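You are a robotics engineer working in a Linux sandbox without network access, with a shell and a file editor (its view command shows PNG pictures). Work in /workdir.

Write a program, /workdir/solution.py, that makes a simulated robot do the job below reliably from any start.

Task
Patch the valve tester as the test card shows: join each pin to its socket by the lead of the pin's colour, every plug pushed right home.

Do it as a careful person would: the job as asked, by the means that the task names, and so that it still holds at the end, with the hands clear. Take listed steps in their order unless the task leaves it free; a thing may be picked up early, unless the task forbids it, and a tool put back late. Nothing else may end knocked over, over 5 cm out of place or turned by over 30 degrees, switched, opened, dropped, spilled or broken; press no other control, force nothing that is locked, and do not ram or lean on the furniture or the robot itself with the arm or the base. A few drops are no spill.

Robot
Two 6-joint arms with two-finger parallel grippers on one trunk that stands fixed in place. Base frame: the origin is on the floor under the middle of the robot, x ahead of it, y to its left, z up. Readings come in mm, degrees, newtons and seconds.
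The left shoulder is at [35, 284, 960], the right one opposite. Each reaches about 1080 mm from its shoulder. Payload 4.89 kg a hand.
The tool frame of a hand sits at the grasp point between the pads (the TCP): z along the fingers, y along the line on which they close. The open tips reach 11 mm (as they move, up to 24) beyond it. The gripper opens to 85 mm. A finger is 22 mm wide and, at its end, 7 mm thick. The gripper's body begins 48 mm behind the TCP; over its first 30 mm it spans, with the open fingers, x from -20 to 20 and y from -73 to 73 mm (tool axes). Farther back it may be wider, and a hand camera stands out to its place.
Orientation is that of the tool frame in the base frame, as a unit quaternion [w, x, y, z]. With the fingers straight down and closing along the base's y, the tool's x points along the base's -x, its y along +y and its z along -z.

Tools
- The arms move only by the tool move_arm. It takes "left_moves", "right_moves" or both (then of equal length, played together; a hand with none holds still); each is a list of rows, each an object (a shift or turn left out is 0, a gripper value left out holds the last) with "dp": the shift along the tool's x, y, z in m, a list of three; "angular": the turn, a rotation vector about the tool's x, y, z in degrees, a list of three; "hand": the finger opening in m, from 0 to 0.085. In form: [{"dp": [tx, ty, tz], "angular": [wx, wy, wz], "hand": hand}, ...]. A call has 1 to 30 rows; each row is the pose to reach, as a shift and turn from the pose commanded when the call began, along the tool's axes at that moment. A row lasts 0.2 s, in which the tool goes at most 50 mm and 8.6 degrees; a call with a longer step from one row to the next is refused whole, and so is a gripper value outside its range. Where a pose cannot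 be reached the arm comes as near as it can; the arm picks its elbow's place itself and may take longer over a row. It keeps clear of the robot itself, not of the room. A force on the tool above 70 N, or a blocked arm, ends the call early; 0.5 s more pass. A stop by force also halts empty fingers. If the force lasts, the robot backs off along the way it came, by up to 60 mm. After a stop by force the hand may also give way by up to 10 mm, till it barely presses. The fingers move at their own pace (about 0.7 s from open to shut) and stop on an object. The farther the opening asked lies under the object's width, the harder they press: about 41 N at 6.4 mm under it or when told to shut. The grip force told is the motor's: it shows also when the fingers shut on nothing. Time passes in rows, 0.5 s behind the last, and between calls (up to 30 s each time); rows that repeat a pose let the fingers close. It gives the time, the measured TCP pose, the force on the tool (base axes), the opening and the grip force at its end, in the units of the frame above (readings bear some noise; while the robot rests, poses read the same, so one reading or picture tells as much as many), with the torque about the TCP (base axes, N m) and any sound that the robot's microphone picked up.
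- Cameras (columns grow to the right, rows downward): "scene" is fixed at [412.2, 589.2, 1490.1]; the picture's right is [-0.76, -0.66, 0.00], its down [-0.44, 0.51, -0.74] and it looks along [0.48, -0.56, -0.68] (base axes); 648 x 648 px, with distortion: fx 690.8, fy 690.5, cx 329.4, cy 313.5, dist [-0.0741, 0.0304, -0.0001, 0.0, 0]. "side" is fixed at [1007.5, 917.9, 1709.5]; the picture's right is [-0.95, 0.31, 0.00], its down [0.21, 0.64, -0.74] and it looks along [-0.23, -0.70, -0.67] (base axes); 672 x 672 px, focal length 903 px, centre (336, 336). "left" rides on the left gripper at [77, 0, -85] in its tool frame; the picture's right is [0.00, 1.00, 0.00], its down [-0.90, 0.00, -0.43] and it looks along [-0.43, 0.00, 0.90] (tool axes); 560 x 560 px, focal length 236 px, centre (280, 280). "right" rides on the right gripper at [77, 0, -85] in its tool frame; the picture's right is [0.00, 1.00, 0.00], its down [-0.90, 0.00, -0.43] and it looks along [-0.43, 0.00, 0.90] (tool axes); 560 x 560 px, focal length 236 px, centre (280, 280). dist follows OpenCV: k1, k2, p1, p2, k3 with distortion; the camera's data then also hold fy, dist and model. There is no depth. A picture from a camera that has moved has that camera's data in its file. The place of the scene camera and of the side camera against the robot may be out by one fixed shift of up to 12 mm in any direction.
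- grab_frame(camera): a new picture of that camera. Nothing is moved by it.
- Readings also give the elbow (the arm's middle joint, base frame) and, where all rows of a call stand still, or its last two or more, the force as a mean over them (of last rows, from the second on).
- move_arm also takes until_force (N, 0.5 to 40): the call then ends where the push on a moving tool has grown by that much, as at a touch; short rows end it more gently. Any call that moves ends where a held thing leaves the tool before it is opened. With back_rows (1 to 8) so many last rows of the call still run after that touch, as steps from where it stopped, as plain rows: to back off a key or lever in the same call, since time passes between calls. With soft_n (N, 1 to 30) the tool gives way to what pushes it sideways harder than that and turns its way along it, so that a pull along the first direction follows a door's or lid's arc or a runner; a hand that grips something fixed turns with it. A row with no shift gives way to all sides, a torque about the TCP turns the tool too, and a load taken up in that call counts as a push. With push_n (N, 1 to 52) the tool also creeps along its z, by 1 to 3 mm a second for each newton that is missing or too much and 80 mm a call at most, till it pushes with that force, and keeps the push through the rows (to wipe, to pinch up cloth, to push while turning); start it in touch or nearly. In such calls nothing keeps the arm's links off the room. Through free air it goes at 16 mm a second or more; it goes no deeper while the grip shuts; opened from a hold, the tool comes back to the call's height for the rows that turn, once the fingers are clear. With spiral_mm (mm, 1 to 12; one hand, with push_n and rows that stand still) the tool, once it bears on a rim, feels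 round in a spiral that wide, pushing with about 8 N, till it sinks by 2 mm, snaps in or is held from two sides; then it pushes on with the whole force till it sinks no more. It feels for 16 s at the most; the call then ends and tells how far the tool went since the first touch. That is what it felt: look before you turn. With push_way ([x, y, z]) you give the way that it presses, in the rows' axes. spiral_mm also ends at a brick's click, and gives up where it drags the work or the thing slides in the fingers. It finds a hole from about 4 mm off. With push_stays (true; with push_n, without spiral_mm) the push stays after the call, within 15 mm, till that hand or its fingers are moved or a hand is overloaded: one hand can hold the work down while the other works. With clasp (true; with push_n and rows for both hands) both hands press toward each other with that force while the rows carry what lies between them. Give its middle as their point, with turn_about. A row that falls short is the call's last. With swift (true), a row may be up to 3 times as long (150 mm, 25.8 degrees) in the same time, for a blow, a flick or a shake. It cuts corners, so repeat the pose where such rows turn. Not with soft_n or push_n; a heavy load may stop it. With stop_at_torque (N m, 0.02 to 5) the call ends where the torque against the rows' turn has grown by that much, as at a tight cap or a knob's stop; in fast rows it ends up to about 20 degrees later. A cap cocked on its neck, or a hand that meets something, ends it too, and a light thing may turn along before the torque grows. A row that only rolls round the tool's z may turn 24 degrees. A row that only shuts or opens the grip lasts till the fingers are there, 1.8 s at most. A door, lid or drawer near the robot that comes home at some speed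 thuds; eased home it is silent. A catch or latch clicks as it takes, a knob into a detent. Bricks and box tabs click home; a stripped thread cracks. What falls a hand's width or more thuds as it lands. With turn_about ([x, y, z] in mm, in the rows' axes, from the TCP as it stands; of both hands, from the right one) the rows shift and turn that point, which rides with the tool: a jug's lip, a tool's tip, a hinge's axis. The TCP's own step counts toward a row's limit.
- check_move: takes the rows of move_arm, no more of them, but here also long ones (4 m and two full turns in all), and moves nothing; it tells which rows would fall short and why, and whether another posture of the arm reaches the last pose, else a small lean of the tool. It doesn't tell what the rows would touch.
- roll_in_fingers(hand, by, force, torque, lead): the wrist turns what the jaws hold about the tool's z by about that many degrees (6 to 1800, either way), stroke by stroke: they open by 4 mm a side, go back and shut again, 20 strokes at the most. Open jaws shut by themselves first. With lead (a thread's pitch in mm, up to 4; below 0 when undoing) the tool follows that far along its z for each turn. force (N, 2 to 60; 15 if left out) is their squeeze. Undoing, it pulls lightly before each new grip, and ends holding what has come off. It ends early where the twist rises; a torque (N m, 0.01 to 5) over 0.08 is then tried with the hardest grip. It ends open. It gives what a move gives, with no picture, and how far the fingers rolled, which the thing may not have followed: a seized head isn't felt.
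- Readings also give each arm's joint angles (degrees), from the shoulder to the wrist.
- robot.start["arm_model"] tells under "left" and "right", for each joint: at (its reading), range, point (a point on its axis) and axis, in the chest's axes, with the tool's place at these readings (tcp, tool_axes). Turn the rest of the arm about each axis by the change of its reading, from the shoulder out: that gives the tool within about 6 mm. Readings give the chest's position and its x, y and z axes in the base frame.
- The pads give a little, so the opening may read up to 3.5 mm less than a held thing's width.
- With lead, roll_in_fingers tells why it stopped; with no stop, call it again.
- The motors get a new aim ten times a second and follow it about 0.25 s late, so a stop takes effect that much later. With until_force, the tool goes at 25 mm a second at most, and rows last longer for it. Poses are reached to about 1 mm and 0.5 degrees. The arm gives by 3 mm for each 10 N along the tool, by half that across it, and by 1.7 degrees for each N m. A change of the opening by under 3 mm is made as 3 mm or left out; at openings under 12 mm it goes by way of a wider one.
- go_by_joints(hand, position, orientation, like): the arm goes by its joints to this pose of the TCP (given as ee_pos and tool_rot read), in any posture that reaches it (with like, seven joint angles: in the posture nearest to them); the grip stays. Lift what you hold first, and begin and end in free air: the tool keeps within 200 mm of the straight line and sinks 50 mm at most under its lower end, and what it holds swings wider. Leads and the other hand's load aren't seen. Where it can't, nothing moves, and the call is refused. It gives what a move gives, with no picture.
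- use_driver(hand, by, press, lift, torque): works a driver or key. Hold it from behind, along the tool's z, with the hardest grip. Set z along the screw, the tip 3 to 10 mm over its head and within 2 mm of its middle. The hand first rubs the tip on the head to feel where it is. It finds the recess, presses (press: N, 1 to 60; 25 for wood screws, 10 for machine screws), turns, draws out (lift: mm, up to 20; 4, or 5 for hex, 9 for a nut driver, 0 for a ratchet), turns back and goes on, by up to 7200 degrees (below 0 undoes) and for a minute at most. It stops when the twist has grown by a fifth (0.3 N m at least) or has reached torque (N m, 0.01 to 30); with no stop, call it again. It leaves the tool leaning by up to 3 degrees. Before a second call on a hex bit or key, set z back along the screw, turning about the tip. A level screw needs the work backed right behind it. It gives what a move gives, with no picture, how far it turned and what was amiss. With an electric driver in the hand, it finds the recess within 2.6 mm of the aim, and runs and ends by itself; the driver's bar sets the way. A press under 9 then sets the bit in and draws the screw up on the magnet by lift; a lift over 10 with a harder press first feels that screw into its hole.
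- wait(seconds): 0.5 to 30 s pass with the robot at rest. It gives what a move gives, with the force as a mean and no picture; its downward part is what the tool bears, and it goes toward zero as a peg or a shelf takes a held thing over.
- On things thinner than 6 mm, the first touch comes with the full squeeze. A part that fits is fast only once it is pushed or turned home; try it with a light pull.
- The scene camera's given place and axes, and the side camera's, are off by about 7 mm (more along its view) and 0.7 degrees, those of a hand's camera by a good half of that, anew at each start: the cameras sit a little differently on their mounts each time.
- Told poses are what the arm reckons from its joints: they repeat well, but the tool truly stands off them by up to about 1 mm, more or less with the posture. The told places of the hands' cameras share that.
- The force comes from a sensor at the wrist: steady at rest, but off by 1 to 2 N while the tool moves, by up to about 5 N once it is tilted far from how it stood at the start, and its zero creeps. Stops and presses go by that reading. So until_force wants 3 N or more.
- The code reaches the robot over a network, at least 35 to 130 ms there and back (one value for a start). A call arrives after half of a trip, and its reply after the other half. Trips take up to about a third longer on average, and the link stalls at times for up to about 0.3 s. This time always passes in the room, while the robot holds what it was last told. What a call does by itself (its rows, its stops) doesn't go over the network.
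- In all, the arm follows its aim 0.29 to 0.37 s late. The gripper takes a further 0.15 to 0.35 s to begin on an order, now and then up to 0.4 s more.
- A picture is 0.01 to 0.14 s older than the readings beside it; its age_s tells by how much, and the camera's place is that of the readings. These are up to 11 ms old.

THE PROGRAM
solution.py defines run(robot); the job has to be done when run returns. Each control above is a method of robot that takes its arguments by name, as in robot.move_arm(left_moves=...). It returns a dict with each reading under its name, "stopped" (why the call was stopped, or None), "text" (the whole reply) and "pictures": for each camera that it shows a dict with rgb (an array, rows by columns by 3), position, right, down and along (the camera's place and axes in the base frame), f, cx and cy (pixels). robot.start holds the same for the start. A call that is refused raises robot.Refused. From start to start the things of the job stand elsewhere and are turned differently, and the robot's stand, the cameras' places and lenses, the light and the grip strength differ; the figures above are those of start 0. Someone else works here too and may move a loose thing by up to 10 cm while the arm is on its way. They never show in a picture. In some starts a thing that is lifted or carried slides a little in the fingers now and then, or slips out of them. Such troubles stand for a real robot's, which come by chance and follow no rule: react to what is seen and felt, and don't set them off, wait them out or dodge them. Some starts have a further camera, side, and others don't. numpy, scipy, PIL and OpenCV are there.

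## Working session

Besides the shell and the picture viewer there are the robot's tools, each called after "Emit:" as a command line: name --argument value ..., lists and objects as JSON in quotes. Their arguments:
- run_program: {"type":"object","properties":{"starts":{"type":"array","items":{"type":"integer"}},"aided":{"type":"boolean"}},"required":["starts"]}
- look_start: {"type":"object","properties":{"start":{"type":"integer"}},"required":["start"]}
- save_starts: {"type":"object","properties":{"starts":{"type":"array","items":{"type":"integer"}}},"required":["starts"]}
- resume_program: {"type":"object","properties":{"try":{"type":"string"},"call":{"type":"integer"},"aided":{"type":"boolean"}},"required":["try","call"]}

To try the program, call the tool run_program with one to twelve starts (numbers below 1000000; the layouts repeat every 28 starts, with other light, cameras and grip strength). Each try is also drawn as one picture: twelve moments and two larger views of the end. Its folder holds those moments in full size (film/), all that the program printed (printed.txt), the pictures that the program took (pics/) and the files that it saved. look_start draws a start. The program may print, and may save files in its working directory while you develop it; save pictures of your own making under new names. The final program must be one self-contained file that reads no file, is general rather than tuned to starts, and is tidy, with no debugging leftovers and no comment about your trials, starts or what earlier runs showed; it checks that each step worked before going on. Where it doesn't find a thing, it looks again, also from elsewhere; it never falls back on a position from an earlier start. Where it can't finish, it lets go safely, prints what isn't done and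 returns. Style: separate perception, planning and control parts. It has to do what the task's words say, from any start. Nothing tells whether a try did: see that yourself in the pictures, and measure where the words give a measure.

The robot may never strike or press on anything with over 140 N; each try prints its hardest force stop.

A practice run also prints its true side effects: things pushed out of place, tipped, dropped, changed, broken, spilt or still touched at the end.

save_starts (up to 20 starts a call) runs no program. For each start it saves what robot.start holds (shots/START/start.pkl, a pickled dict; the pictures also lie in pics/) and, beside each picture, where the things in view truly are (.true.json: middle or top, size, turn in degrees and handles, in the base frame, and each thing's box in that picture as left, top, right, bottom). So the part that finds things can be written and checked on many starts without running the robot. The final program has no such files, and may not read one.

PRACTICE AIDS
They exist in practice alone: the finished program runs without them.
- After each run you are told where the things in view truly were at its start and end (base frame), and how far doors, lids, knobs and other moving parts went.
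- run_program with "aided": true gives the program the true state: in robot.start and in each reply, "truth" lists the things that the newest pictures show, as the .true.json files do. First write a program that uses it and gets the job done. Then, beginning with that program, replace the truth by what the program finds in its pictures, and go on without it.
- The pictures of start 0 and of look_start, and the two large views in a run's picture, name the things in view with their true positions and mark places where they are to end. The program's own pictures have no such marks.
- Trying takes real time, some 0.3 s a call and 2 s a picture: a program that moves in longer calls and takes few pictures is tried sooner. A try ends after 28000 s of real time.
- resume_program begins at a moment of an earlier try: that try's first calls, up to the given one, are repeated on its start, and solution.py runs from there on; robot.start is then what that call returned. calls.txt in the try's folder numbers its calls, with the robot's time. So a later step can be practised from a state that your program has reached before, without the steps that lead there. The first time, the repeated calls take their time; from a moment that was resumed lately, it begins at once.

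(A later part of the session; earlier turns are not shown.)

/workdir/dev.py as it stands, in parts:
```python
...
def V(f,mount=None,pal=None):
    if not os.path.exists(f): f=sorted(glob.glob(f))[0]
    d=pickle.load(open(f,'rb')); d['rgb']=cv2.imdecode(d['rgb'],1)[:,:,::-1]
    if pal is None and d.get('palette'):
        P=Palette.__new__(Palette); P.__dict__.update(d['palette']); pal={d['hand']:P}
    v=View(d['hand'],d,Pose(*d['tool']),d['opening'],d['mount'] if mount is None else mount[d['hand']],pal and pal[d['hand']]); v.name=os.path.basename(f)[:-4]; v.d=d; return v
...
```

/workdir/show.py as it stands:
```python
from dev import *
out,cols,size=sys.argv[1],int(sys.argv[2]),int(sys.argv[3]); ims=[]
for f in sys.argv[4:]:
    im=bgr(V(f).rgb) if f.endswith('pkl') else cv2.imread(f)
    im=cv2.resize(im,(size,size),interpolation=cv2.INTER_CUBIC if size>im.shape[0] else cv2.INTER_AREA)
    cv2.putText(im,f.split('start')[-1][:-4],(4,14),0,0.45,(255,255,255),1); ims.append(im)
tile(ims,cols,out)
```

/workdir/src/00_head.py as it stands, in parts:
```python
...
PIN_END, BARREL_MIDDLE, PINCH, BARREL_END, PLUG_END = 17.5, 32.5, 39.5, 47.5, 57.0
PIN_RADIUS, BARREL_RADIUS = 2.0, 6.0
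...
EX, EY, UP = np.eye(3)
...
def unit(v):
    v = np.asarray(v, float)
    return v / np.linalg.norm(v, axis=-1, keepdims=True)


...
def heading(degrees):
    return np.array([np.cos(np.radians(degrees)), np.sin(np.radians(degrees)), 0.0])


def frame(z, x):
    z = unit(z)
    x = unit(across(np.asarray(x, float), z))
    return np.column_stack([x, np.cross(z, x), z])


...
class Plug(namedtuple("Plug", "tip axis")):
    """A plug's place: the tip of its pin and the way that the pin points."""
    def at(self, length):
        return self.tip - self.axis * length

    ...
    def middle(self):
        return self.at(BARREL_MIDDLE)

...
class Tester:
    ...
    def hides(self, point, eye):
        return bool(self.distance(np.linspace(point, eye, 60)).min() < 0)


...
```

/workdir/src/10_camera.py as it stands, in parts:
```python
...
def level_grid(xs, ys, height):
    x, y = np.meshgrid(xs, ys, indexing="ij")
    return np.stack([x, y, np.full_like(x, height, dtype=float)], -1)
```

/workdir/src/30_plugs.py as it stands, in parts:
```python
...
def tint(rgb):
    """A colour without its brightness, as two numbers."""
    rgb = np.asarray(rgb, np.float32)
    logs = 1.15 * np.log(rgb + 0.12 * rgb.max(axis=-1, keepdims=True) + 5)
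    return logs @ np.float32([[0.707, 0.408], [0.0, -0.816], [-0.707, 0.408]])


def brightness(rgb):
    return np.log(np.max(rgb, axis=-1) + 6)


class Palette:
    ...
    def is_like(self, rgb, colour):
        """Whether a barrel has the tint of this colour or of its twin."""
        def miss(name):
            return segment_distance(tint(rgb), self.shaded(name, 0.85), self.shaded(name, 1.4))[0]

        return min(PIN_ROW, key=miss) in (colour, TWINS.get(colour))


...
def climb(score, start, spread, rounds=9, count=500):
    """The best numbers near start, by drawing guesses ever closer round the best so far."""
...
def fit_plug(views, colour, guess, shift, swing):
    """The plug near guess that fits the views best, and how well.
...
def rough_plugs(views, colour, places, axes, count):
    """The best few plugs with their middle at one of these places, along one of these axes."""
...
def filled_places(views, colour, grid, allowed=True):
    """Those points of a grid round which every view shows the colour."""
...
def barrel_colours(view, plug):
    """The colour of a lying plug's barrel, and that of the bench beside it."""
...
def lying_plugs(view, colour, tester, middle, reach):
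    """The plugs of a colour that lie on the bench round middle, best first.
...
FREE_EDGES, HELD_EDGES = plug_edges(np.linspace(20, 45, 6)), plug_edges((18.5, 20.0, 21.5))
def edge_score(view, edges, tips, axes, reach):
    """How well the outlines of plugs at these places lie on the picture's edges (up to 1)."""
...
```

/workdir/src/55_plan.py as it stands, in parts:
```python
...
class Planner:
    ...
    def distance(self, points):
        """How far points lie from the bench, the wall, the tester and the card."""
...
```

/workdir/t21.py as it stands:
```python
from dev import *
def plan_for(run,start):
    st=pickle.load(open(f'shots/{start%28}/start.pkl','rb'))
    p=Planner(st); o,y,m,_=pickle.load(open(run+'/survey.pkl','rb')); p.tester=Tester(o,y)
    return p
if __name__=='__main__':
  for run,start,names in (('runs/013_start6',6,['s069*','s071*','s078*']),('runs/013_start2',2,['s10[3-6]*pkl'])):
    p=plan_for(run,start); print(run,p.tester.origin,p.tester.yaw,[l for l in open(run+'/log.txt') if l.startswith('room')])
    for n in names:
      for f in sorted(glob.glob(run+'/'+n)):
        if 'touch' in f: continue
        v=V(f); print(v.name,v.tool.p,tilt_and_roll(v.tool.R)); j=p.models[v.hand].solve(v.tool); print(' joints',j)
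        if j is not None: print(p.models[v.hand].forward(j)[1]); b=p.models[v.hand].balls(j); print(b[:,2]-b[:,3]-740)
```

View /workdir/v/a.png

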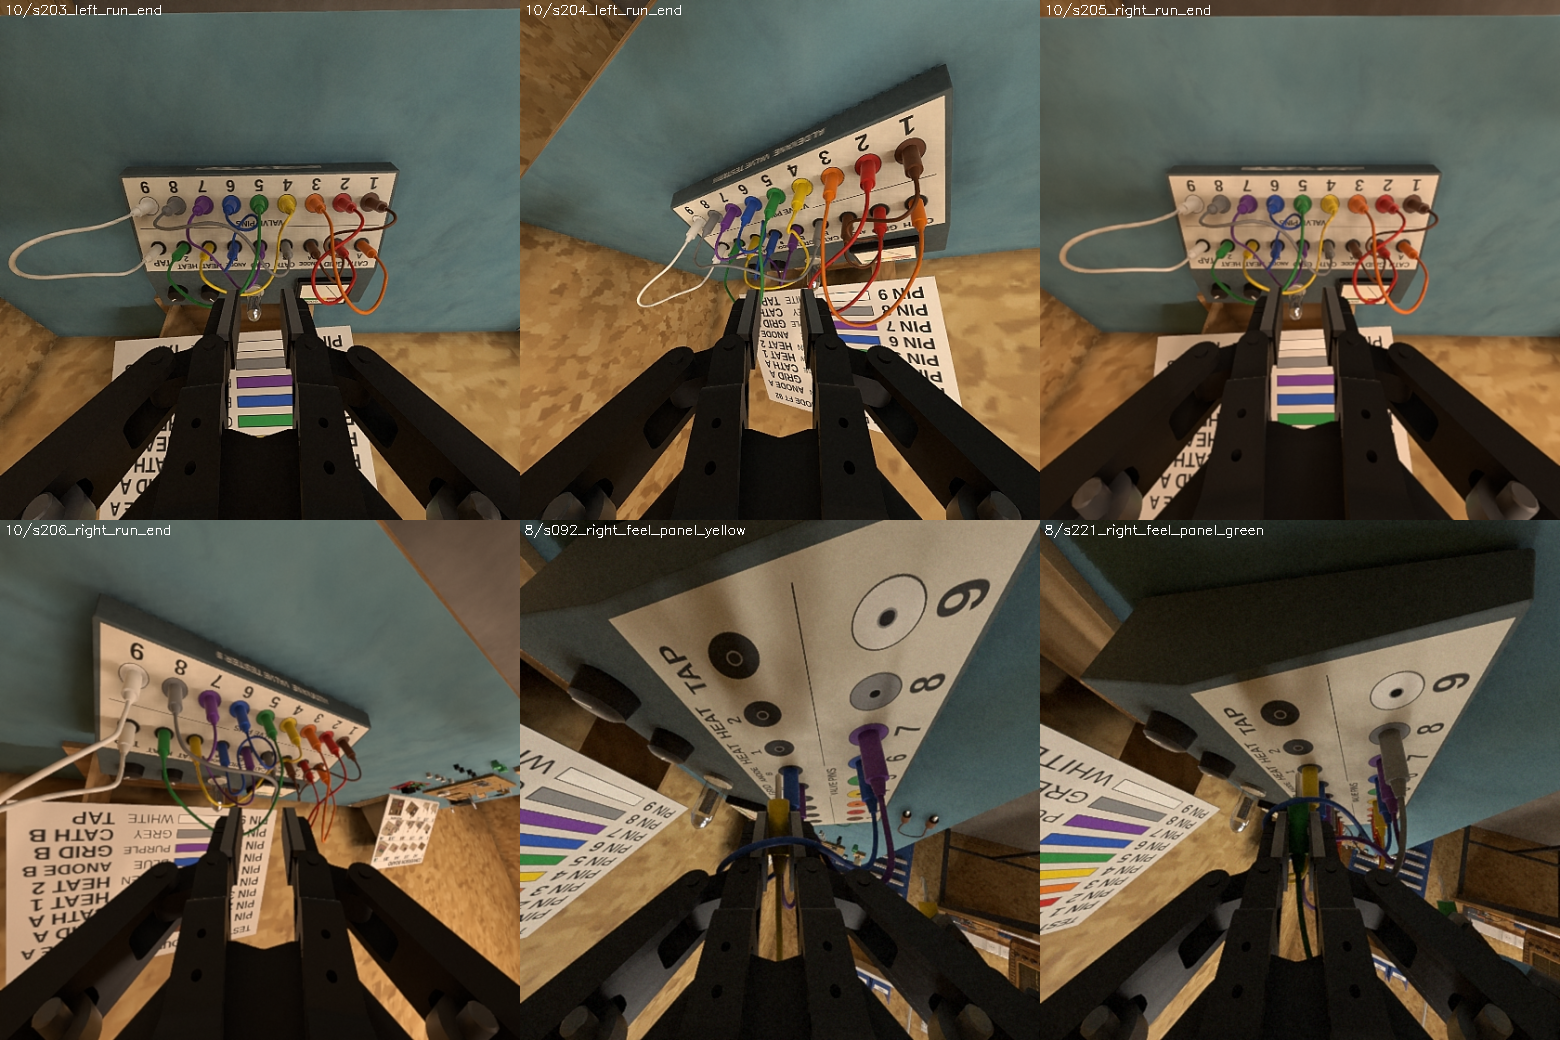

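View /workdir/v/b.png

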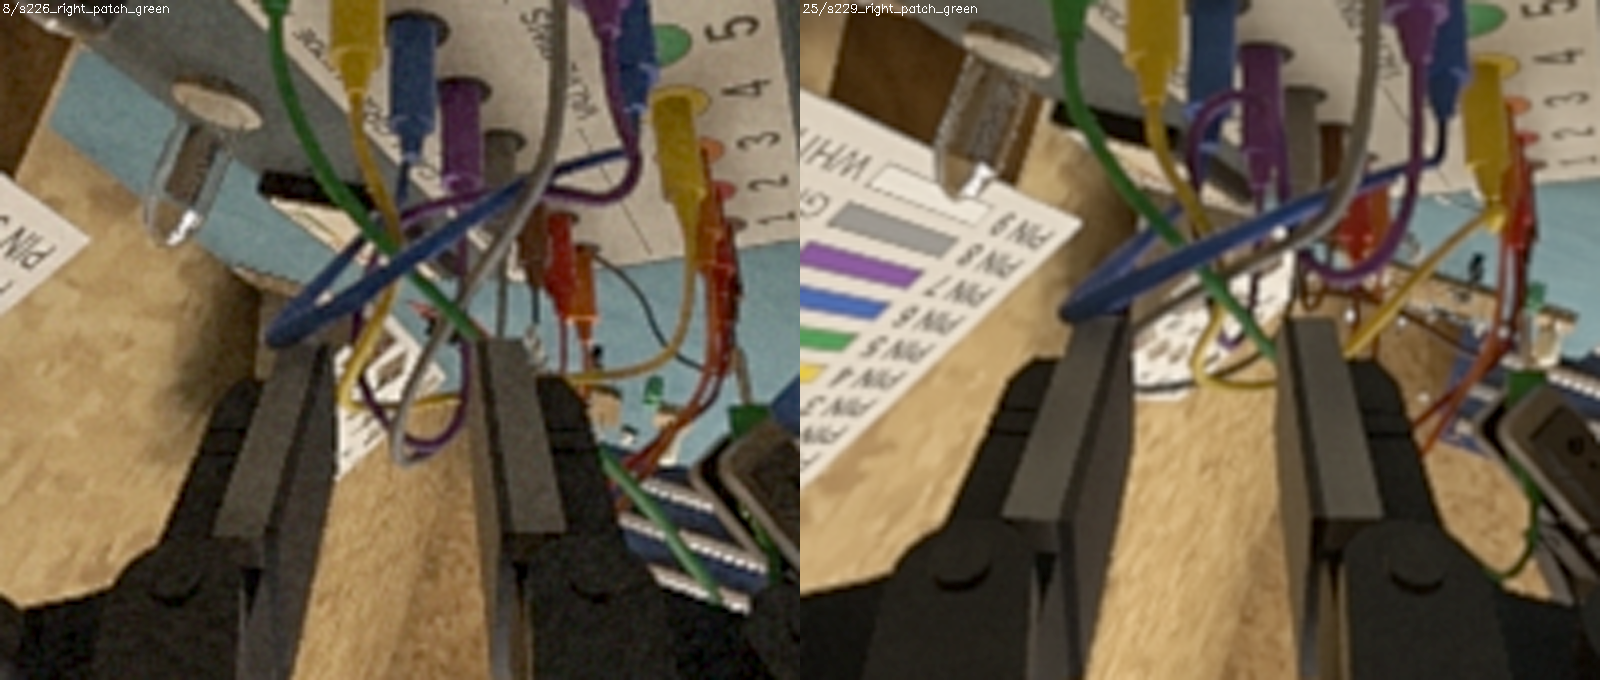

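```bash
cd /workdir && r=runs/013_start; grep -B22 -A2 "\[278\]" ${r}4/log.txt | grep "plug_first\|release\|ways\|SETB" | cut -c1-260; grep -B26 -A2 "\[799\]" ${r}25/log.txt | grep "plug_first\|release\|ways\|SETB"| cut -c1-260; sed -n '/===== yellow/,$p' ${r}19/log.txt | grep -v "truth\|snap" | head -24 | cut -c1-200; ls ${r}19 | grep yellow | head -8; ls ${r}19 | grep "orange" | head -3; ls ${r}4 | grep brown | head -2
```

```text
   [262] plug_first t=488.5 real=642 n=11  L [830.1  29.4 866.4] e=0.7/0.2 F=[-0.2  0.8  0.3] o=11.9 R [720.8 -73.6 887.1] e=0.5/0.4 F=[-2.2 -1.3  1.1] o=11.9  
   [277] release t=512.1 real=699 n=1  L [845.7  30.4 825.4] e=0.1/0.3 F=[-0.4  1.5  0.6] o=23.2  
   [278] release t=515.0 real=703 n=11  L [789.4 134.2 902.4] e=13.3/1.3 F=[ 0.3  1.3 -0.1] o=23.2  
SETBACK grey a move ended early (it fell short)
   [784] release t=1365.5 real=2421 n=1  L [869.8 136.9 826.5] e=0.1/0.0 F=[-1.2 -0.6 -0.3] o=22.7  
   [785] release t=1368.4 real=2424 n=11  L [816.4 252.8 903.6] e=1.1/0.5 F=[-0.7 -1.5 -0.9] o=22.7  
   [798] release t=1394.2 real=2475 n=1  R [811.2  60.5 802.7] e=0.1/0.2 F=[0.4 0.  1. ] o=23.8  
   [799] release t=1397.1 real=2478 n=11  R [681.8  65.6 848.6] e=18.3/1.5 F=[ 0.5 -0.8 -0.2] o=23.8  
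SETBACK orange a move ended early (it fell short)
===== yellow
pick yellow Plug(mid [ 699.9 -345.6  746.2] ax [-0.09  1.   -0.  ]) [[19.9  1.8  0. ], -84.89] 0.00
   [472] pick_up t=856.3 real=1227 n=26  R [ 700.9 -349.7  826.6] e=0.7/0.3 F=[ 0.9 -0.1 -0.3] o=26.4  [hardest press of base, trunk or arm so far: 140 N, stops so far: 1]
pick yellow Plug(mid [ 696.6 -344.3  746.2] ax [-0.12  0.99  0.  ]) [[19.8  2.5  0. ], -82.87] 0.44
   [474] pick_up t=857.9 real=1229 n=3  R [ 697.3 -347.4  783.3] e=0.9/0.2 F=[ 0.9 -0.2  0.6] o=26.4  [hardest press of base, trunk or arm so far: 140 N, stops so far: 1]
   [475] settle t=858.8 real=1229 n=1  R [ 697.2 -347.3  782.2] e=0.9/0.2 F=[ 1.2 -0.8  0.5] o=26.4  [hardest press of base, trunk or arm so far: 140 N, stops so far: 1]
   [476] settle t=859.6 real=1230 n=1  R [ 696.7 -349.1  782.1] e=1.3/0.6 F=[ 1.  -0.7  0.1] o=26.4  [hardest press of base, trunk or arm so far: 140 N, stops so far: 1]
   [477] pick_up t=861.1 real=1231 n=6 {'until_force': 4} R [ 697.2 -349.1  777. ] e=10.4/0.6 F=[ 0.8 -1.   1.9] o=26.4 STOP stopped in row 4 (right hand): the force on the tool changed by as much as 
   [478] pick_up t=862.4 real=1233 n=1  R [ 696.9 -348.3  777.6] e=1.0/0.4 F=[ 0.6 -0.1  2.2] o=0.0  [hardest press of base, trunk or arm so far: 140 N, stops so far: 1]
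   [480] pick_up t=864.2 real=1235 n=1  R [ 696.8 -348.   777. ] e=0.7/0.0 F=[0.5 0.2 1. ] o=25.9  [hardest press of base, trunk or arm so far: 140 N, stops so far: 1]
   [481] pick_up t=866.1 real=1237 n=6  R [ 697.  -348.5  826.9] e=0.5/0.5 F=[ 0.8 -1.5  0.1] o=25.9  [hardest press of base, trunk or arm so far: 140 N, stops so far: 1]
SETBACK yellow the fingers missed the plug
   [486] rest t=871.6 real=1242 n=15  R [ 600.1 -320.4 1020.2] e=0.5/0.5 F=[ 1.4 -1.3 -0.9] o=25.9  [hardest press of base, trunk or arm so far: 140 N, stops so far: 1]
   [487] search t=874.1 real=1243 n=9  L [787.7 219.7 892.6] e=0.8/0.2 F=[1.5 1.  0.5] o=22.8  [hardest press of base, trunk or arm so far: 140 N, stops so far: 1]
   [489] search t=875.7 real=1245 n=4  L [897.8 201.1 892.9] e=0.7/0.1 F=[1.8 1.6 0. ] o=22.8  [hardest press of base, trunk or arm so far: 140 N, stops so far: 1]
   [491] search t=879.4 real=1247 n=14  L [698.3 -29.4 983.3] e=0.7/0.4 F=[1.6 0.2 0.3] o=22.8  [hardest press of base, trunk or arm so far: 140 N, stops so far: 1]
   [493] search t=883.0 real=1250 n=13  L [828.4 381.2 894.2] e=1.8/0.3 F=[2.4 0.8 0.1] o=22.8  [hardest press of base, trunk or arm so far: 140 N, stops so far: 1]
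   [495] search t=885.0 real=1252 n=6  L [998.6 329.9 892.5] e=0.8/0.3 F=[1.8 1.4 0.8] o=22.8  [hardest press of base, trunk or arm so far: 140 N, stops so far: 1]
   [497] search t=888.1 real=1254 n=11  L [717.6 160.7 852.1] e=0.8/0.3 F=[1.7 0.8 0.1] o=22.8  [hardest press of base, trunk or arm so far: 140 N, stops so far: 1]
   [499] rest t=890.8 real=1256 n=9  L [ 600.8  320.7 1019.6] e=1.1/0.1 F=[ 1.7  0.9 -0.1] o=22.8  [hardest press of base, trunk or arm so far: 140 N, stops so far: 1]
   [500] search t=893.3 real=1257 n=9  R [ 788.4 -359.7  893.9] e=1.3/0.5 F=[ 0.9 -0.7 -0.4] o=25.9  [hardest press of base, trunk or arm so far: 140 N, stops so far: 1]
pick yellow Plug(mid [ 716.2 -345.5  746.2] ax [-0.32  0.95  0.  ]) [[-17.2 -10.2   0. ], -59.35] 0.25
   [502] pick_up t=896.7 real=1260 n=11  R [ 714.4 -341.4  827.2] e=0.9/0.3 F=[ 0.8 -1.  -0.3] o=25.9  [hardest press of base, trunk or arm so far: 140 N, stops so far: 1]
pick yellow Plug(mid [ 715.  -345.2  746.2] ax [-0.33  0.94 -0.  ]) [[-17.1 -10.4  -0. ], -58.78] 0.27
s147_right_pick_up_yellow.pkl
s148_right_pick_up_yellow.pkl
s149_left_patch_yellow.pkl
s150_right_patch_yellow.pkl
s151_scene_patch_yellow.jpg
s152_left_search_yellow.pkl
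s153_left_search_yellow.pkl
s154_left_search_yellow.pkl
s111_left_pick_up_orange.pkl
s112_left_patch_orange.pkl
s113_right_patch_orange.pkl
s093_left_pick_up_brown.pkl
s094_left_patch_brown.pkl
```

```bash
cd /workdir && r=runs/013_start; ls ${r}19 | grep "right_views_from" | tail -2;  python show.py v/a.png 3 520 ${r}19/s018_* ${r}19/s147_* ${r}19/s148_* ${r}19/s111_* ${r}4/s093_* ${r}4/s008_*; grep "^leads" ${r}19/log.txt ${r}4/log.txt | cut -c1-900
```

```text
s015_right_views_from.pkl
s016_right_views_from.pkl
runs/013_start19/log.txt:leads {red: [[0.94, [ 850.9 -323.8  746.2], 0.56], [0.89, [ 884.6 -323.4  746.2], 0.59]], yellow: [[0.81, [ 699.9 -345.6  746.2], 0.71], [0.75, [ 733.9 -340.9  746.2], 0.74]], green: [[0.95, [696.5 127.5 746.2], 0.09], [0.77, [727.9 140.  746.2], 0.26]], blue: [[0.92, [ 939.2 -346.1  746.2], 0.32], [0.91, [ 972.9 -349.   746.2], 0.28]], purple: [[0.86, [1009.7  182.6  746.2], 0.27], [0.84, [1039.8  167.   746.2], 0.23]], grey: [[0.87, [ 704.9 -241.1  746.2], 0.14], [0.79, [ 734.6 -258.   746.2], 0.23]], white: [[0.86, [835.9 186.  746.2], 0.74], [0.79, [869.7 185.4 746.2], 0.82]], brown: [[0.94, [700.   51.4 746.2], 0.01], [0.91, [732.6  42.1 746.2], 0.11]], orange: [[0.89, [915.6 159.7 746.2], 0.65], [0.84, [949.6 159.9 746.2], 0.68]]} {('green', 'brown'), ('yellow', 'grey')}
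runs/013_start4/log.txt:leads {red: [[0.88, [ 832.1 -277.2  746.4], 0.63], [0.86, [ 798.5 -275.8  746.4], 0.62]], yellow: [[0.90, [ 679.7 -141.8  746.4], 0.78], [0.89, [ 647.3 -132.9  746.4], 0.66]], green: [[0.92, [726.8 252.9 746.4], 0.39], [0.90, [759.5 245.5 746.4], 0.36]], blue: [[0.95, [ 871.2 -249.1  746.4], 0.47], [0.92, [ 904.9 -247.8  746.4], 0.49]], purple: [[0.91, [936.4 234.3 746.4], 0.10], [0.88, [970.5 236.5 746.4], 0.16]], grey: [[0.92, [ 715.9 -240.9  746.4], 0.19], [0.90, [ 748.3 -230.7  746.4], 0.20]], white: [[0.92, [796.8 211.6 746.4], 0.80], [0.68, [831.  211.5 746.4], 0.85]], brown: [[0.93, [660.  118.5 746.4], -0.05], [0.90, [693.5 112.5 746.4], 0.10]], orange: [[0.85, [903.2 213.2 746.4], 0.81], [0.91, [868.9 213.5 746.4], 0.85]]} set()
```

View /workdir/v/a.png

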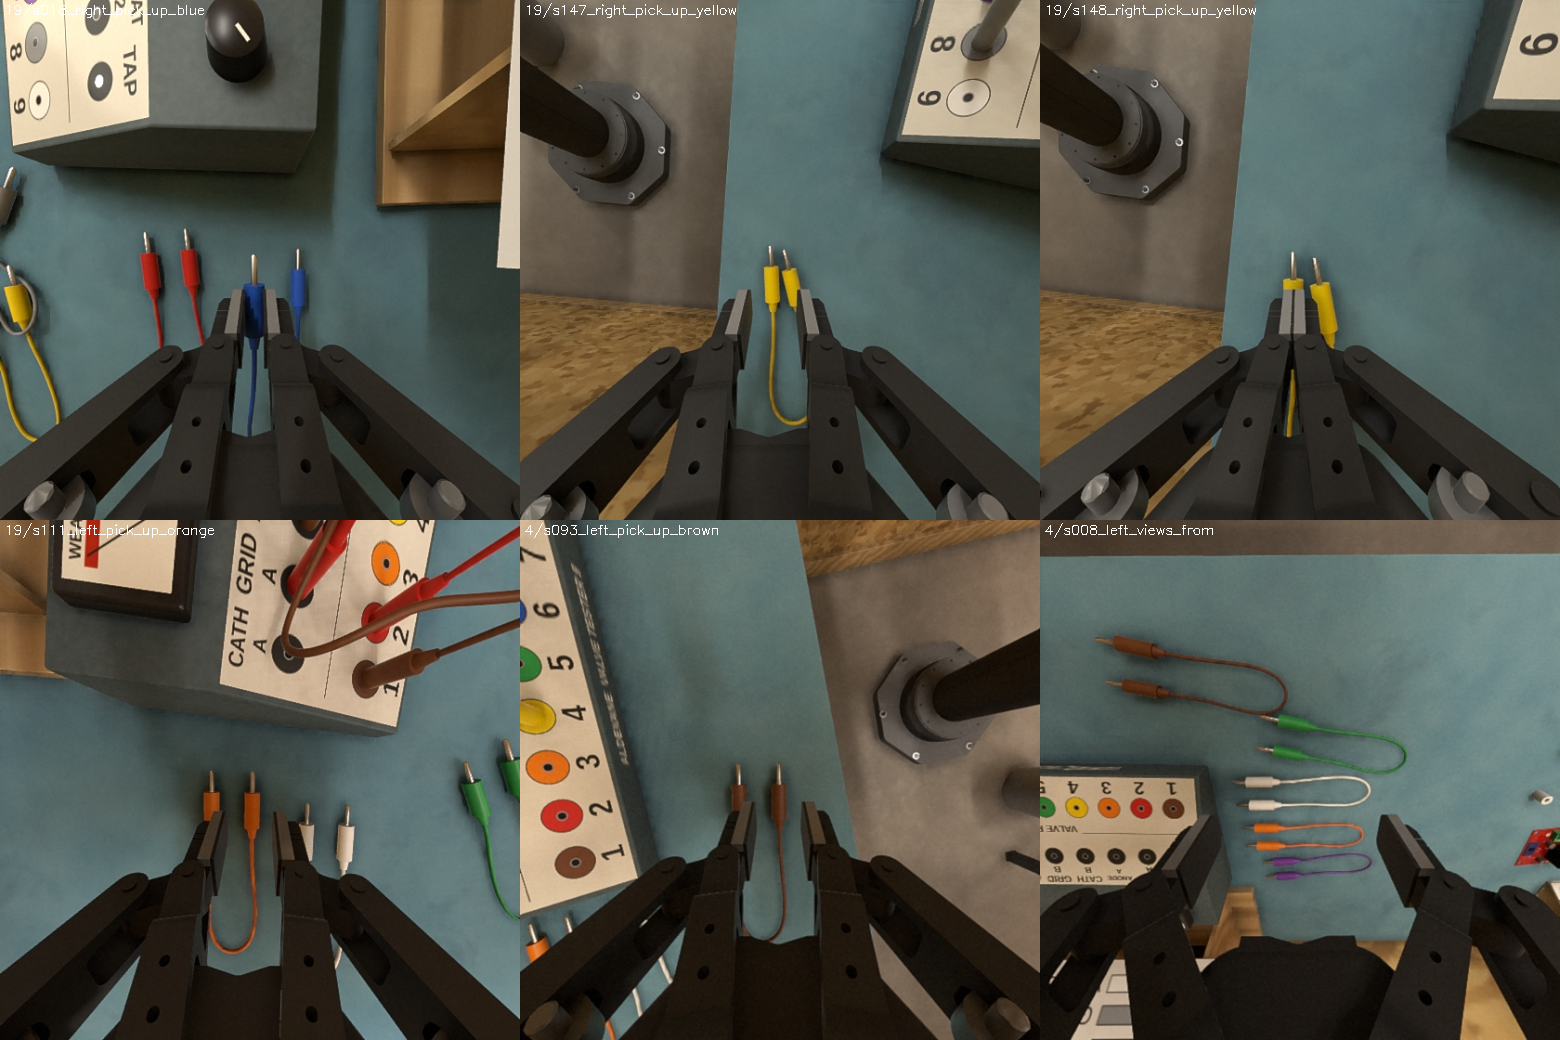

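```bash
cd /workdir && r=runs/013_start; grep -A8 "\[278\]" ${r}4/log.txt | cut -c1-160; grep -A8 "\[799\]" ${r}25/log.txt | cut -c1-160; cat > t22.py <<'E'
from t21 import *
for f in sorted(glob.glob('runs/013_start4/s*left_patch_grey*'))[:1]+sorted(glob.glob('runs/013_start25/s*right_patch_orange*')):
    v=V(f); print(f,v.tool.p)
for s,n,c in ((19,'s111','orange'),(4,'s093','brown')):
    run=f'runs/013_start{s}'; p=plan_for(run,s); v=V(run+f'/{n}_*')
    fs=lying_plugs(v,c,p.tester,v.tool.p,150); print(s,c,fs)
    tester=p.tester; middle=v.tool.p; offsets = np.arange(-150, 150, 2.0)
    grid = level_grid(middle[0] + offsets, middle[1] + offsets, tester.bench + BARREL_RADIUS)
    places = filled_places([v], c, grid); axes = np.array([heading(angle) for angle in range(0, 360, 12)])
    for g in rough_plugs([v], c, places, axes, 4):
        plug,fit=fit_plug([v], c, g, (2, 2, 0.01), (5, 0.01)); b,be=barrel_colours(v,plug); print('  ',plug.middle,round(fit,2),b,be,np.round(tint(b),2).tolist(),v.palette.is_like(b,c),round(float(brightness(b)-brightness(be)),2))
    print({k:np.round(t.astype(float),2).tolist() for k,t in v.palette.tints.items()},v.palette.bench.tolist())
E
python t22.py
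```

```text
   [278] release t=515.0 real=703 n=11  L [789.4 134.2 902.4] e=13.3/1.3 F=[ 0.3  1.3 -0.1] o=23.2  
SETBACK grey a move ended early (it fell short)
   [280] snap s086_left_patch_grey
   [281] snap s087_right_patch_grey
   [282] snap s088_scene_patch_grey.jpg
   truth []
   [283] rest t=520.7 real=711 n=15  L [ 599.8  320.2 1019.4] e=0.7/0.6 F=[ 0.4 -0.2  0.2] o=23.2  
   [284] plug_second t=523.4 real=717 n=10  R [ 772.  -115.6  845.9] e=0.8/0.1 F=[-2.2 -1.   0.8] o=11.6  
   [285] snap s089_right_feel_panel_grey
   [799] release t=1397.1 real=2478 n=11  R [681.8  65.6 848.6] e=18.3/1.5 F=[ 0.5 -0.8 -0.2] o=23.8  
SETBACK orange a move ended early (it fell short)
   [801] snap s211_left_patch_orange
   [802] snap s212_right_patch_orange
   [803] snap s213_scene_patch_orange.jpg
   truth [[[877.00, 125.00, 811.00], -171.00, 20], [[821.00, 60.00, 792.00], -179.00, 20]]
===== green
   [804] rest t=1402.6 real=2482 n=13  R [ 598.5 -318.4 1021.9] e=2.9/0.4 F=[-0.8  0.8  0.9] o=23.8  
pick green Plug(mid [689.1 208.4 745.2] ax [-0.02 -1.    0.  ]) [[-20.    0.5   0. ], 88.60] 0.00
runs/013_start4/s086_left_patch_grey.pkl [789.5 134.2 902.2]
runs/013_start25/s191_right_patch_orange.pkl [ 826.5  267.5 1039.3]
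runs/013_start25/s197_right_patch_orange.pkl [ 826.5  267.5 1039.3]
runs/013_start25/s212_right_patch_orange.pkl [681.9  65.6 848.6]
19 orange []
   [916.  160.3 746.2] 0.6 [140.3  55.7   3.6] [47.3 52.5 45.8] [1.5099999904632568, -0.18000000715255737] True 0.92
   [774.1  31.  746.2] 0.47 [78.6 41.8 20.5] [ 95.9 120.1 122.4] [0.800000011920929, 0.009999999776482582] True -0.42
   [942.5 151.2 746.2] 0.42 [86.  51.2 26.8] [48.7 53.6 44.7] [0.7099999785423279, -0.019999999552965164] True 0.43
   [818.8  47.4 746.2] 0.37 [73.7 39.9 21.6] [182.6 157.5 133.1] [0.7400000095367432, 0.029999999329447746] True -0.86
{'brown': [0.52, 0.07], 'red': [0.85, 0.4], 'orange': [1.01, -0.06], 'yellow': [1.17, -0.5], 'green': [-0.04, -0.67], 'blue': [-0.72, 0.09], 'purple': [-0.01, 0.56], 'grey': [0.2, -0.01], 'white': [0.25, -0.01]} [-0.15422402322292328, -0.08277590572834015]
4 brown [Find(fit=0.6909424351114365, plug=Plug(tip=array([654.3,  87.5, 746.4]), axis=array([-0.2, -1. ,  0. ])), level=0.030646800994873047)]
   [661.4 124.3 746.4] 0.47 [80.8 42.7 23.5] [62.7 72.  66.4] [0.7400000095367432, 0.05000000074505806] True 0.11
   [695.1 110.8 746.4] 0.42 [75.1 39.1 19.6] [68.5 80.1 73.3] [0.7900000214576721, 0.029999999329447746] True -0.06
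   [658.4  92.7 746.4] 0.33 [68.1 72.1 63.4] [73.5 86.1 78.4] [0.05000000074505806, -0.07000000029802322] False -0.17
{'brown': [0.52, 0.07], 'red': [0.86, 0.39], 'orange': [1.05, -0.09], 'yellow': [1.21, -0.5], 'green': [0.04, -0.64], 'blue': [-0.64, 0.09], 'purple': [0.02, 0.54], 'grey': [0.23, -0.01], 'white': [0.27, -0.02]} [-0.1158926784992218, -0.10384298861026764]
```

```bash
cd /workdir && cat > t23.py <<'E'
from t21 import *
def refine(views,guess,shift,swing,reach=0.7):
    level = frame(guess.axis, np.cross(UP if abs(guess.axis[2]) < 0.9 else EX, guess.axis))
    def places(x):
        axes = unit(guess.axis + np.radians(x[:, 3:]) @ level[:, :2].T)
        return guess.middle + x[:, :3] + axes * BARREL_MIDDLE, axes
    def score(x):
        return np.mean([edge_score(v,FREE_EDGES,*places(x),reach) for v in views],0)
    spread = np.array([*shift, *swing], float)
    best,_=climb(lambda x: score(x) - 0.002 * np.sum((x / spread) ** 2, axis=1),np.zeros(5), spread)
    t,a=places(best[None]); return Plug(t[0],a[0]),float(score(best[None])[0])
if __name__=='__main__':
  rows=[]
  for s in map(int,sys.argv[1:]):
    run=f'runs/013_start{s}'; p=plan_for(run,s); tester=p.tester
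    for f in sorted(glob.glob(run+'/s*pick_up*.pkl')):
        v=V(f); c=v.name.split('_')[-1]
        if v.opening<20 or v.tool.p[2]<800: continue
        middle=v.tool.p; offsets = np.arange(-150, 150, 2.0)
        grid = level_grid(middle[0] + offsets, middle[1] + offsets, tester.bench + BARREL_RADIUS)
        places = filled_places([v], c, grid,tester.distance(grid)>0); axes = np.array([heading(angle) for angle in range(0, 360, 12)])
        out=[]
        for g in rough_plugs([v], c, places, axes, 5):
            if tester.hides(g.middle,v.position): continue
            res=[]
            for st in (g,Plug(g.at(65),-g.axis)):
                plug,fit=fit_plug([v], c, st, (2, 2, 0.01), (5, 0.01))
                p2,e=refine([v],plug,(1.5,1.5,0.01),(3,0.01)); res.append((fit+e,fit,e,p2,plug))
            res.sort(key=lambda r:-r[0]); _,fit,e,p2,p1=res[0]
            out.append('%.2f/%.2f(%.2f/%.2f) d%.0f s%.1f%s'%(fit,e,res[1][1],res[1][2],np.linalg.norm((p2.middle-v.tool.p)[:2]),np.linalg.norm(p2.middle-p1.middle),'' if v.palette.is_like(barrel_colours(v,p2)[0],c) else ' X'))
        print(s,v.name[:4],c,' | '.join(out[:4]))
E
(python t23.py 4 19 > v/o1.txt &  python t23.py 8 25 > v/o2.txt; wait); cat v/o1.txt v/o2.txt | awk '!(($3=="yellow" || $3=="brown") && seen[$1 $3]++>1)' | cut -c1-170
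```

```text
4 s018 blue 0.97/0.57(0.75/0.47) d5 s0.7 | 0.46/0.54(0.46/0.37) d32 s1.5
4 s036 purple 0.60/0.61(0.41/0.50) d3 s0.8
4 s054 yellow 0.82/0.74(0.61/0.61) d5 s0.3 | 0.42/0.43(0.28/0.42) d26 s1.7 X | 0.35/0.38(0.16/0.37) d26 s2.5 X
4 s072 grey 0.95/0.59(0.86/0.48) d5 s0.7 | 0.54/0.31(0.43/0.30) d39 s2.8 | 0.43/0.37(0.27/0.22) d119 s6.7 | 0.43/0.37(0.27/0.22) d119 s6.2
4 s093 brown 0.69/0.59(0.47/0.50) d3 s0.6 | 0.42/0.50(0.32/0.54) d40 s3.8 | 0.33/0.31(0.07/0.32) d33 s3.9 X
4 s098 brown 0.66/0.56(0.57/0.49) d4 s1.0 | 0.30/0.29(0.15/0.31) d27 s1.3 X
19 s017 blue 0.98/0.60(0.77/0.48) d6 s0.7 | 0.61/0.55(0.61/0.46) d35 s0.6 | 0.48/0.27(0.14/0.30) d19 s1.4
19 s035 purple 0.98/0.61(0.78/0.53) d38 s0.6 | 0.97/0.59(0.78/0.50) d5 s0.7
19 s053 grey 0.86/0.67(0.83/0.56) d6 s0.4 | 0.47/0.53(0.61/0.38) d35 s2.7 | 0.52/0.38(0.44/0.38) d113 s0.4 | 0.49/0.44(0.43/0.44) d146 s1.7
19 s075 brown 0.56/0.60(0.65/0.49) d35 s1.7 | 0.73/0.58(0.59/0.51) d4 s1.0 | 0.36/0.41(0.23/0.37) d125 s6.4 | 0.41/0.29(0.19/0.29) d21 s2.1 X
19 s093 red 0.87/0.68(0.68/0.57) d5 s1.0 | 0.44/0.60(0.48/0.47) d34 s1.6 | 0.35/0.30(0.25/0.30) d87 s2.4 X
19 s111 orange 0.60/0.70(0.47/0.61) d3 s0.5 | 0.47/0.36(0.22/0.43) d190 s2.8 | 0.42/0.39(0.26/0.41) d28 s3.3 X | 0.33/0.33(0.15/0.36) d28 s3.1
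19 s117 orange 0.60/0.71(0.47/0.62) d3 s0.4 | 0.46/0.34(0.22/0.41) d192 s2.1 | 0.44/0.43(0.29/0.40) d28 s3.2 X | 0.34/0.31(0.16/0.37) d31 s0.1 X
19 s123 orange 0.56/0.71(0.45/0.61) d3 s0.8 | 0.46/0.36(0.22/0.42) d192 s2.7 | 0.48/0.43(0.35/0.44) d25 s4.0 X | 0.34/0.50(0.15/0.42) d31 s7.2 X
19 s147 yellow 0.83/0.73(0.62/0.64) d8 s0.9 | 0.62/0.66(0.62/0.57) d14 s0.4 | 0.36/0.35(0.15/0.40) d25 s0.8 X | 0.40/0.39(0.26/0.37) d83 s0.6 X
19 s159 yellow 0.91/0.72(0.74/0.66) d18 s1.1 | 0.88/0.72(0.73/0.66) d3 s0.8 | 0.38/0.40(0.32/0.44) d101 s3.3 X | 0.44/0.33(0.16/0.34) d31 s2.0 X
8 s018 blue 0.92/0.56(0.69/0.47) d40 s0.3 | 0.80/0.57(0.80/0.50) d52 s0.5 | 0.30/0.34(0.26/0.27) d69 s5.5 X
8 s064 purple 0.80/0.57(0.69/0.48) d38 s1.3 | 0.76/0.56(0.54/0.47) d5 s0.4
8 s082 yellow 0.90/0.72(0.68/0.63) d4 s0.6 | 0.45/0.58(0.46/0.52) d34 s1.1
8 s100 grey 0.93/0.63(0.86/0.51) d5 s1.1 | 0.57/0.31(0.47/0.33) d36 s1.7 | 0.44/0.42(0.32/0.45) d151 s3.0 | 0.46/0.35(0.23/0.39) d177 s2.9
8 s118 brown 0.77/0.58(0.66/0.50) d5 s0.6 | 0.45/0.41(0.25/0.42) d116 s5.4 | 0.45/0.33(0.45/0.33) d41 s0.2
8 s136 red 0.85/0.68(0.66/0.62) d4 s0.8 | 0.43/0.53(0.46/0.47) d32 s0.6 | 0.34/0.42(0.24/0.32) d87 s6.0 X
8 s177 orange 0.62/0.69(0.46/0.59) d4 s0.5 | 0.43/0.47(0.43/0.45) d39 s4.0 | 0.38/0.26(0.20/0.26) d74 s0.8 X
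8 s211 green 0.68/0.57(0.48/0.48) d5 s1.5
25 s018 blue 0.94/0.57(0.72/0.50) d9 s1.0
25 s036 purple 0.79/0.59(0.62/0.50) d8 s0.8
25 s054 yellow 0.86/0.71(0.65/0.61) d4 s0.5 | 0.37/0.48(0.33/0.47) d94 s7.1 X | 0.37/0.47(0.38/0.45) d33 s5.7 | 0.31/0.33(0.23/0.33) d88 s4.1 X
25 s072 grey 0.92/0.64(0.84/0.52) d3 s0.2 | 0.40/0.46(0.53/0.32) d35 s1.2 | 0.50/0.34(0.24/0.35) d137 s1.9 | 0.46/0.44(0.27/0.38) d170 s3.3
25 s098 brown 0.75/0.59(0.68/0.49) d5 s1.2 | 0.47/0.48(0.42/0.52) d39 s3.7 | 0.44/0.40(0.31/0.43) d116 s2.2 | 0.44/0.44(0.39/0.37) d35 s2.2 X
25 s122 red 0.85/0.67(0.66/0.56) d3 s0.9 | 0.34/0.35(0.26/0.26) d89 s7.0 X | 0.37/0.33(0.24/0.30) d26 s2.4 X
25 s180 orange 0.64/0.69(0.47/0.58) d5 s0.7 | 0.45/0.36(0.22/0.37) d186 s2.7 | 0.42/0.56(0.44/0.48) d38 s3.1 | 0.33/0.35(0.21/0.26) d89 s6.2 X
25 s214 green 0.94/0.55(0.73/0.47) d6 s0.4 | 0.43/0.34(0.43/0.26) d38 s2.5
```

```bash
cd /workdir && r=runs/013_start; grep "^leads" ${r}8/log.txt | grep -o "blue: \[\[.\{75\}"; sed -n '/===== blue/,/===== purple/p' ${r}8/log.txt | grep "^pick\|SETB\|TAKEN\|touch\|^grip\|^hanging\|hover" | cut -c1-170; grep -c "left the tool" ${r}*/log.txt; grep "^touch\|^hover" ${r}10/log.txt | tail -12 | cut -c1-100
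```

```text
blue: [[0.90, [ 882.4 -352.9  745.7], 0.37], [0.90, [ 915.9 -356.5  745.7], 0.39]],
pick blue Plug(mid [ 882.4 -352.9  745.7] ax [0.11 0.99 0.  ]) [[31.8 -3.5  0. ], -96.21] 0.05
pick blue Plug(mid [ 881.8 -351.6  745.7] ax [ 0.1  1.  -0. ]) [[30.5 -9.7  0. ], -107.59] 0.00
grip right Plug(mid [-6.7  0.  20.2] ax [ 0.85 -0.    0.53])
hanging Plug(mid [726.9 217.4 832.5] ax [-0.   -0.07 -1.  ]) 0.92 expected [709.1 202.4 831.5] held Plug(mid [ 777.5  167.2 1017.4] ax [ 0.67 -0.34 -0.66])
grip left Plug(mid [ 4.   0.  17.6] ax [0.63 0.   0.78])
TAKEN 11.60 Plug(mid [727.8 216.7 831.3] ax [ 0.06 -0.09 -0.99]) 36.61 [-0.9 -0.2  2. ] 0.70
hanging Plug(mid [707.3 197.7 833.5] ax [ 0.3   0.25 -0.92]) 0.91 expected [708.7 204.  831.8] held Plug(mid [ 740.5  270.3 1012.4] ax [ 0.3   0.63 -0.72])
grip right Plug(mid [ 3.9 -0.  17.3] ax [0.63 0.   0.78])
TAKEN 11.90 Plug(mid [707.2 197.5 834.7] ax [ 0.28  0.21 -0.94]) 42.34 [ 0.4 -0.7 -2.7] 0.81
hover [0.4 0.2 0.3] 12 [22.  -0.3 45.2] 35.01 0.69
touch 0.42 [0.3 0.3 0.3] 12 [22.6 -0.2 44.2] 35.58 0.73
   [87] push_home t=174.2 real=224 n=3 {'push_n': 52, 'spiral_mm': 1} L [ 781.2 -140.9  835.9] e=1.9/1.7 F=[-10.8   8.3   6.4] o=11.6  [the left tool went since the first
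SETBACK blue the plug does not go home
hover [0.3 0.4 0.5] 12 [22.8 -0.1 44.1] 35.99 0.69
touch 0.27 [0.3 0.2 0.3] 12 [21.7 -0.2 44.8] 33.48 0.73
   [109] push_home t=218.9 real=303 n=3 {'push_n': 52, 'spiral_mm': 1} L [ 781.5 -141.1  836.5] e=1.6/1.5 F=[-8.3  6.2  6.1] o=11.6  [the left tool went since the first t
SETBACK blue the plug does not go home
hover [0.4 0.2 0.2] 12 [21.3 -0.4 45.6] 32.36 0.71
touch 0.30 [0.3 0.4 0.2] 12 [22.  -0.3 44.7] 32.89 0.73
   [131] push_home t=265.0 real=391 n=3 {'push_n': 52, 'spiral_mm': 1} L [ 782.2 -141.4  835.2] e=0.9/0.8 F=[-5.8  3.9  6.1] o=11.3  [the left tool went since the first t
SETBACK blue the plug does not go home
hover [0.5 0.2 0.4] 12 [22.3 -0.3 44.3] 33.85 0.71
touch -0.33 [0.2 0.2 0.5] 12 [20.  -0.3 46. ] 29.86 0.72
   [154] push_home t=312.1 real=478 n=3 {'push_n': 52, 'spiral_mm': 1} L [ 782.7 -142.   836. ] e=1.3/1.2 F=[-5.7  1.1  5.8] o=11.3  [the left tool went since the first t
SETBACK blue the plug does not go home
hover [0.6 0.4 0.5] 12 [19.7 -0.1 46. ] 29.56 0.70
touch 0.11 [ 0.4 -0.   0.3] 12 [20.  -0.4 45.8] 29.57 0.71
hover [0.1 0.4 0. ] 15 [24.7 -0.8 40. ] 43.18 0.78
touch 0.02 [-0.3  0.5  0.3] 16 [22.6 -0.8 41.5] 40.13 0.83
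runs/013_start10/log.txt:0
runs/013_start19/log.txt:0
runs/013_start2/log.txt:0
runs/013_start25/log.txt:0
runs/013_start4/log.txt:0
runs/013_start5/log.txt:0
runs/013_start6/log.txt:2
runs/013_start8/log.txt:0
hover [0.6 0.1 0.8] 3 [23.1  0.4 44.3] 36.43 0.75
touch 0.41 [0.3 0.9 1.1] 2 [23.4  0.2 43. ] 37.45 0.71
hover [-0.   0.  -0.1] 10 [25.9 -0.6 40.5] 43.05 0.73
touch 0.21 [ 0.2  0.1 -0.2] 8 [27.1 -0.5 39.3] 45.42 0.74
hover [0.9 0.6 0. ] 3 [23.9 -0.6 42.9] 38.57 0.75
touch 0.70 [0.8 0.6 0. ] 2 [27.5 -0.6 39. ] 46.43 0.73
hover [-0.6  0.2 -0.1] 7 [23.8 -0.1 45. ] 38.03 0.82
touch 0.62 [-0.7  0.1 -0.1] 7 [25.1 -0.2 43.1] 41.11 0.80
hover [ 0.  -0.6  0.5] 3 [24.3 -0.4 43.9] 38.29 0.58
touch 1.48 [-0.2 -0.9  0.6] 3 [30.1 -0.8 37.3] 51.41 0.69
hover [-0.6 -0.  -0.1] 3 [26.5 -0.3 40.9] 42.33 0.71
touch -0.41 [-0.3  0.2  0.1] 2 [25.5  0.1 42.3] 42.86 0.78
```

```bash
cd /workdir && r=runs/013_start; sed -n '/\[7[6-9]\]/,/\[89\]/p' ${r}8/log.txt | cut -c1-150 | head -32; cat e7.py | head -40; grep calibrated ${r}8/log.txt
```

```text
   [76] sink t=140.7 real=168 n=17 {'until_force': 6} L [ 780.2 -135.9  847.6] e=13.6/0.0 F=[-0.8  1.   0. ] o=11.6 STOP stopped in row 12 (left hand)
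   [77] snap s029_left_feel_panel_blue
touch 0.42 [0.3 0.3 0.3] 12 [22.6 -0.2 44.2] 35.58 0.73
   [78] find_hole t=142.2 real=170 n=3  L [ 776.  -138.8  848.6] e=0.8/0.2 F=[-0.3  0.7 -0.5] o=11.6  
   [79] sink t=144.0 real=173 n=8 {'until_force': 7} L [ 776.2 -139.2  845.9] e=9.0/0.2 F=[-0.9  0.2  0.3] o=11.6 STOP stopped in row 6 (left hand): t
DAB [0. 0.] [0.08] [ 0.2 -0.2]
   [80] find_hole t=145.2 real=174 n=2  L [ 775.2 -138.   848. ] e=0.6/0.2 F=[-0.5  0.  -0.9] o=11.6  
   [81] sink t=146.9 real=176 n=8 {'until_force': 7} L [ 776.1 -138.2  845.8] e=8.9/0.2 F=[-0.6  0.2  0.3] o=11.6 STOP stopped in row 6 (left hand): t
DAB [1.6 0. ] [0.15] [1.1 0.3]
   [82] find_hole t=148.1 real=178 n=2  L [ 776.2 -141.   849. ] e=0.5/0.1 F=[-0.6  0.8 -0.7] o=11.6  
   [83] sink t=150.3 real=182 n=8 {'until_force': 7} L [ 779.9 -141.1  840.9] e=3.1/0.7 F=[-0.8 -1.5  5.2] o=11.6  
DAB [-1.6  0. ] [5.92] [-3.   0.2]
   [84] snap s030_left_plug_in_blue
   [85] sink t=153.1 real=187 n=23 {'until_force': 24} L [ 780.3 -140.8  839. ] e=34.7/0.3 F=[-1.4  0.8  2.2] o=11.6 STOP stopped in row 10 (left hand
PUSH 24 7.82 False
   [86] sink t=156.9 real=192 n=22 {'until_force': 40} L [ 780.3 -140.2  837.4] e=33.2/0.4 F=[-3.2  1.6  1.9] o=11.6 STOP stopped in row 16 (left hand
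PUSH 40 9.28 False
   [87] push_home t=174.2 real=224 n=3 {'push_n': 52, 'spiral_mm': 1} L [ 781.2 -140.9  835.9] e=1.9/1.7 F=[-10.8   8.3   6.4] o=11.6  [the left tool 
PUSH 52 11.12 False
   [88] snap s031_left_plug_in_blue
   [89] plug_in t=176.9 real=229 n=10  L [ 772.3 -142.9  862.6] e=4.0/1.0 F=[-0.5  0.3 -0.8] o=11.6  
def run(robot):
    job=Job(robot); A=job.arms; TAG[0]='_blue'
    o,y,m=[791.135,-72.532,781.995],0.41686,{'left':np.array([3.331,0.709,-8.016,0.109,-0.172,-0.004]),'right':np.array([2.301,2.616,-1.304,0.261,0.342,0.454])}; GRIP=([22.998,0,44.885],[0.574,0,0.819])
    T=job.plan.tester=Tester(o,y); A.mounts=m; h='left'; grip=Plug(*map(np.array,GRIP)); mark=(1,5)
    near=job.plan.plugging(grip,mark,55,3)
    def height(): return float((grip.in_base(A.pose(h)).tip-T.socket(*mark))@T.normal)
    def where(): 
        d=grip.in_base(A.pose(h)).tip-T.socket(*mark); return np.array([d@X,d@Y,d@T.normal])
    def force(): 
        d=A.force(h)-F0; return np.array([d@X,d@Y,d@T.normal])
    Y=near.R[:,1]; X=unit(across(near.R[:,0],T.normal))
    def peck(dx,dy,pace=1.2,f=3.5):
        p=shifted(near,X*dx+Y*dy)
        A.move({h:shifted(A.pose(h),T.normal*(3-height()))},{h:p},pace=6); 
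        A.send({h:[shifted(p,-T.normal*s) for s in np.arange(pace,13.1,pace)]},until_force=f)
        note('PECK',dx,dy,'%.2f %.2f %.2f'%tuple(where()),force(),A.reading['stopped'] and A.reading['stopped'][:20])
    A.move({h:near},pace=5); A.wait(0.5); F0=A.force(h)
    def front(): 
        v=A.look(h); p,fit=held_plug([v],grip,2,3); note('   front px',np.round(v.project(p.in_base(v.tool).at(PIN_END))*10),fit)
    front()
    peck(2.3,0.3,1.5,6)
    n=0
    for i in range(24):
        A.send({h:[shifted(A.pose(h),-T.normal*1.5)]*3}); note('PUSH',where(),force(),A.heard('snap'),A.reading['left_moment'])
        if force()[2]>40: break
    front()
    for i in range(30):
        A.send({h:[shifted(A.pose(h),T.normal*1.5)]*3}); note('PULL',where(),force(),[l for l in A.reading['text'].splitlines() if 'heard' in l],A.reading['stopped'])
        if where()[2]>3: break
    front()
calibrated [ 743.7 -113.3  782.2] 2.67 {left: [-0.2  1.9 -4.   0.5 -0.5 -0.1], right: [ 0.4 -3.3  0.2  0.1 -0.2  0.4]} [15, 16, 16, 17, 14, 16, 16, 15, 15, 15, 15] 0.57
```

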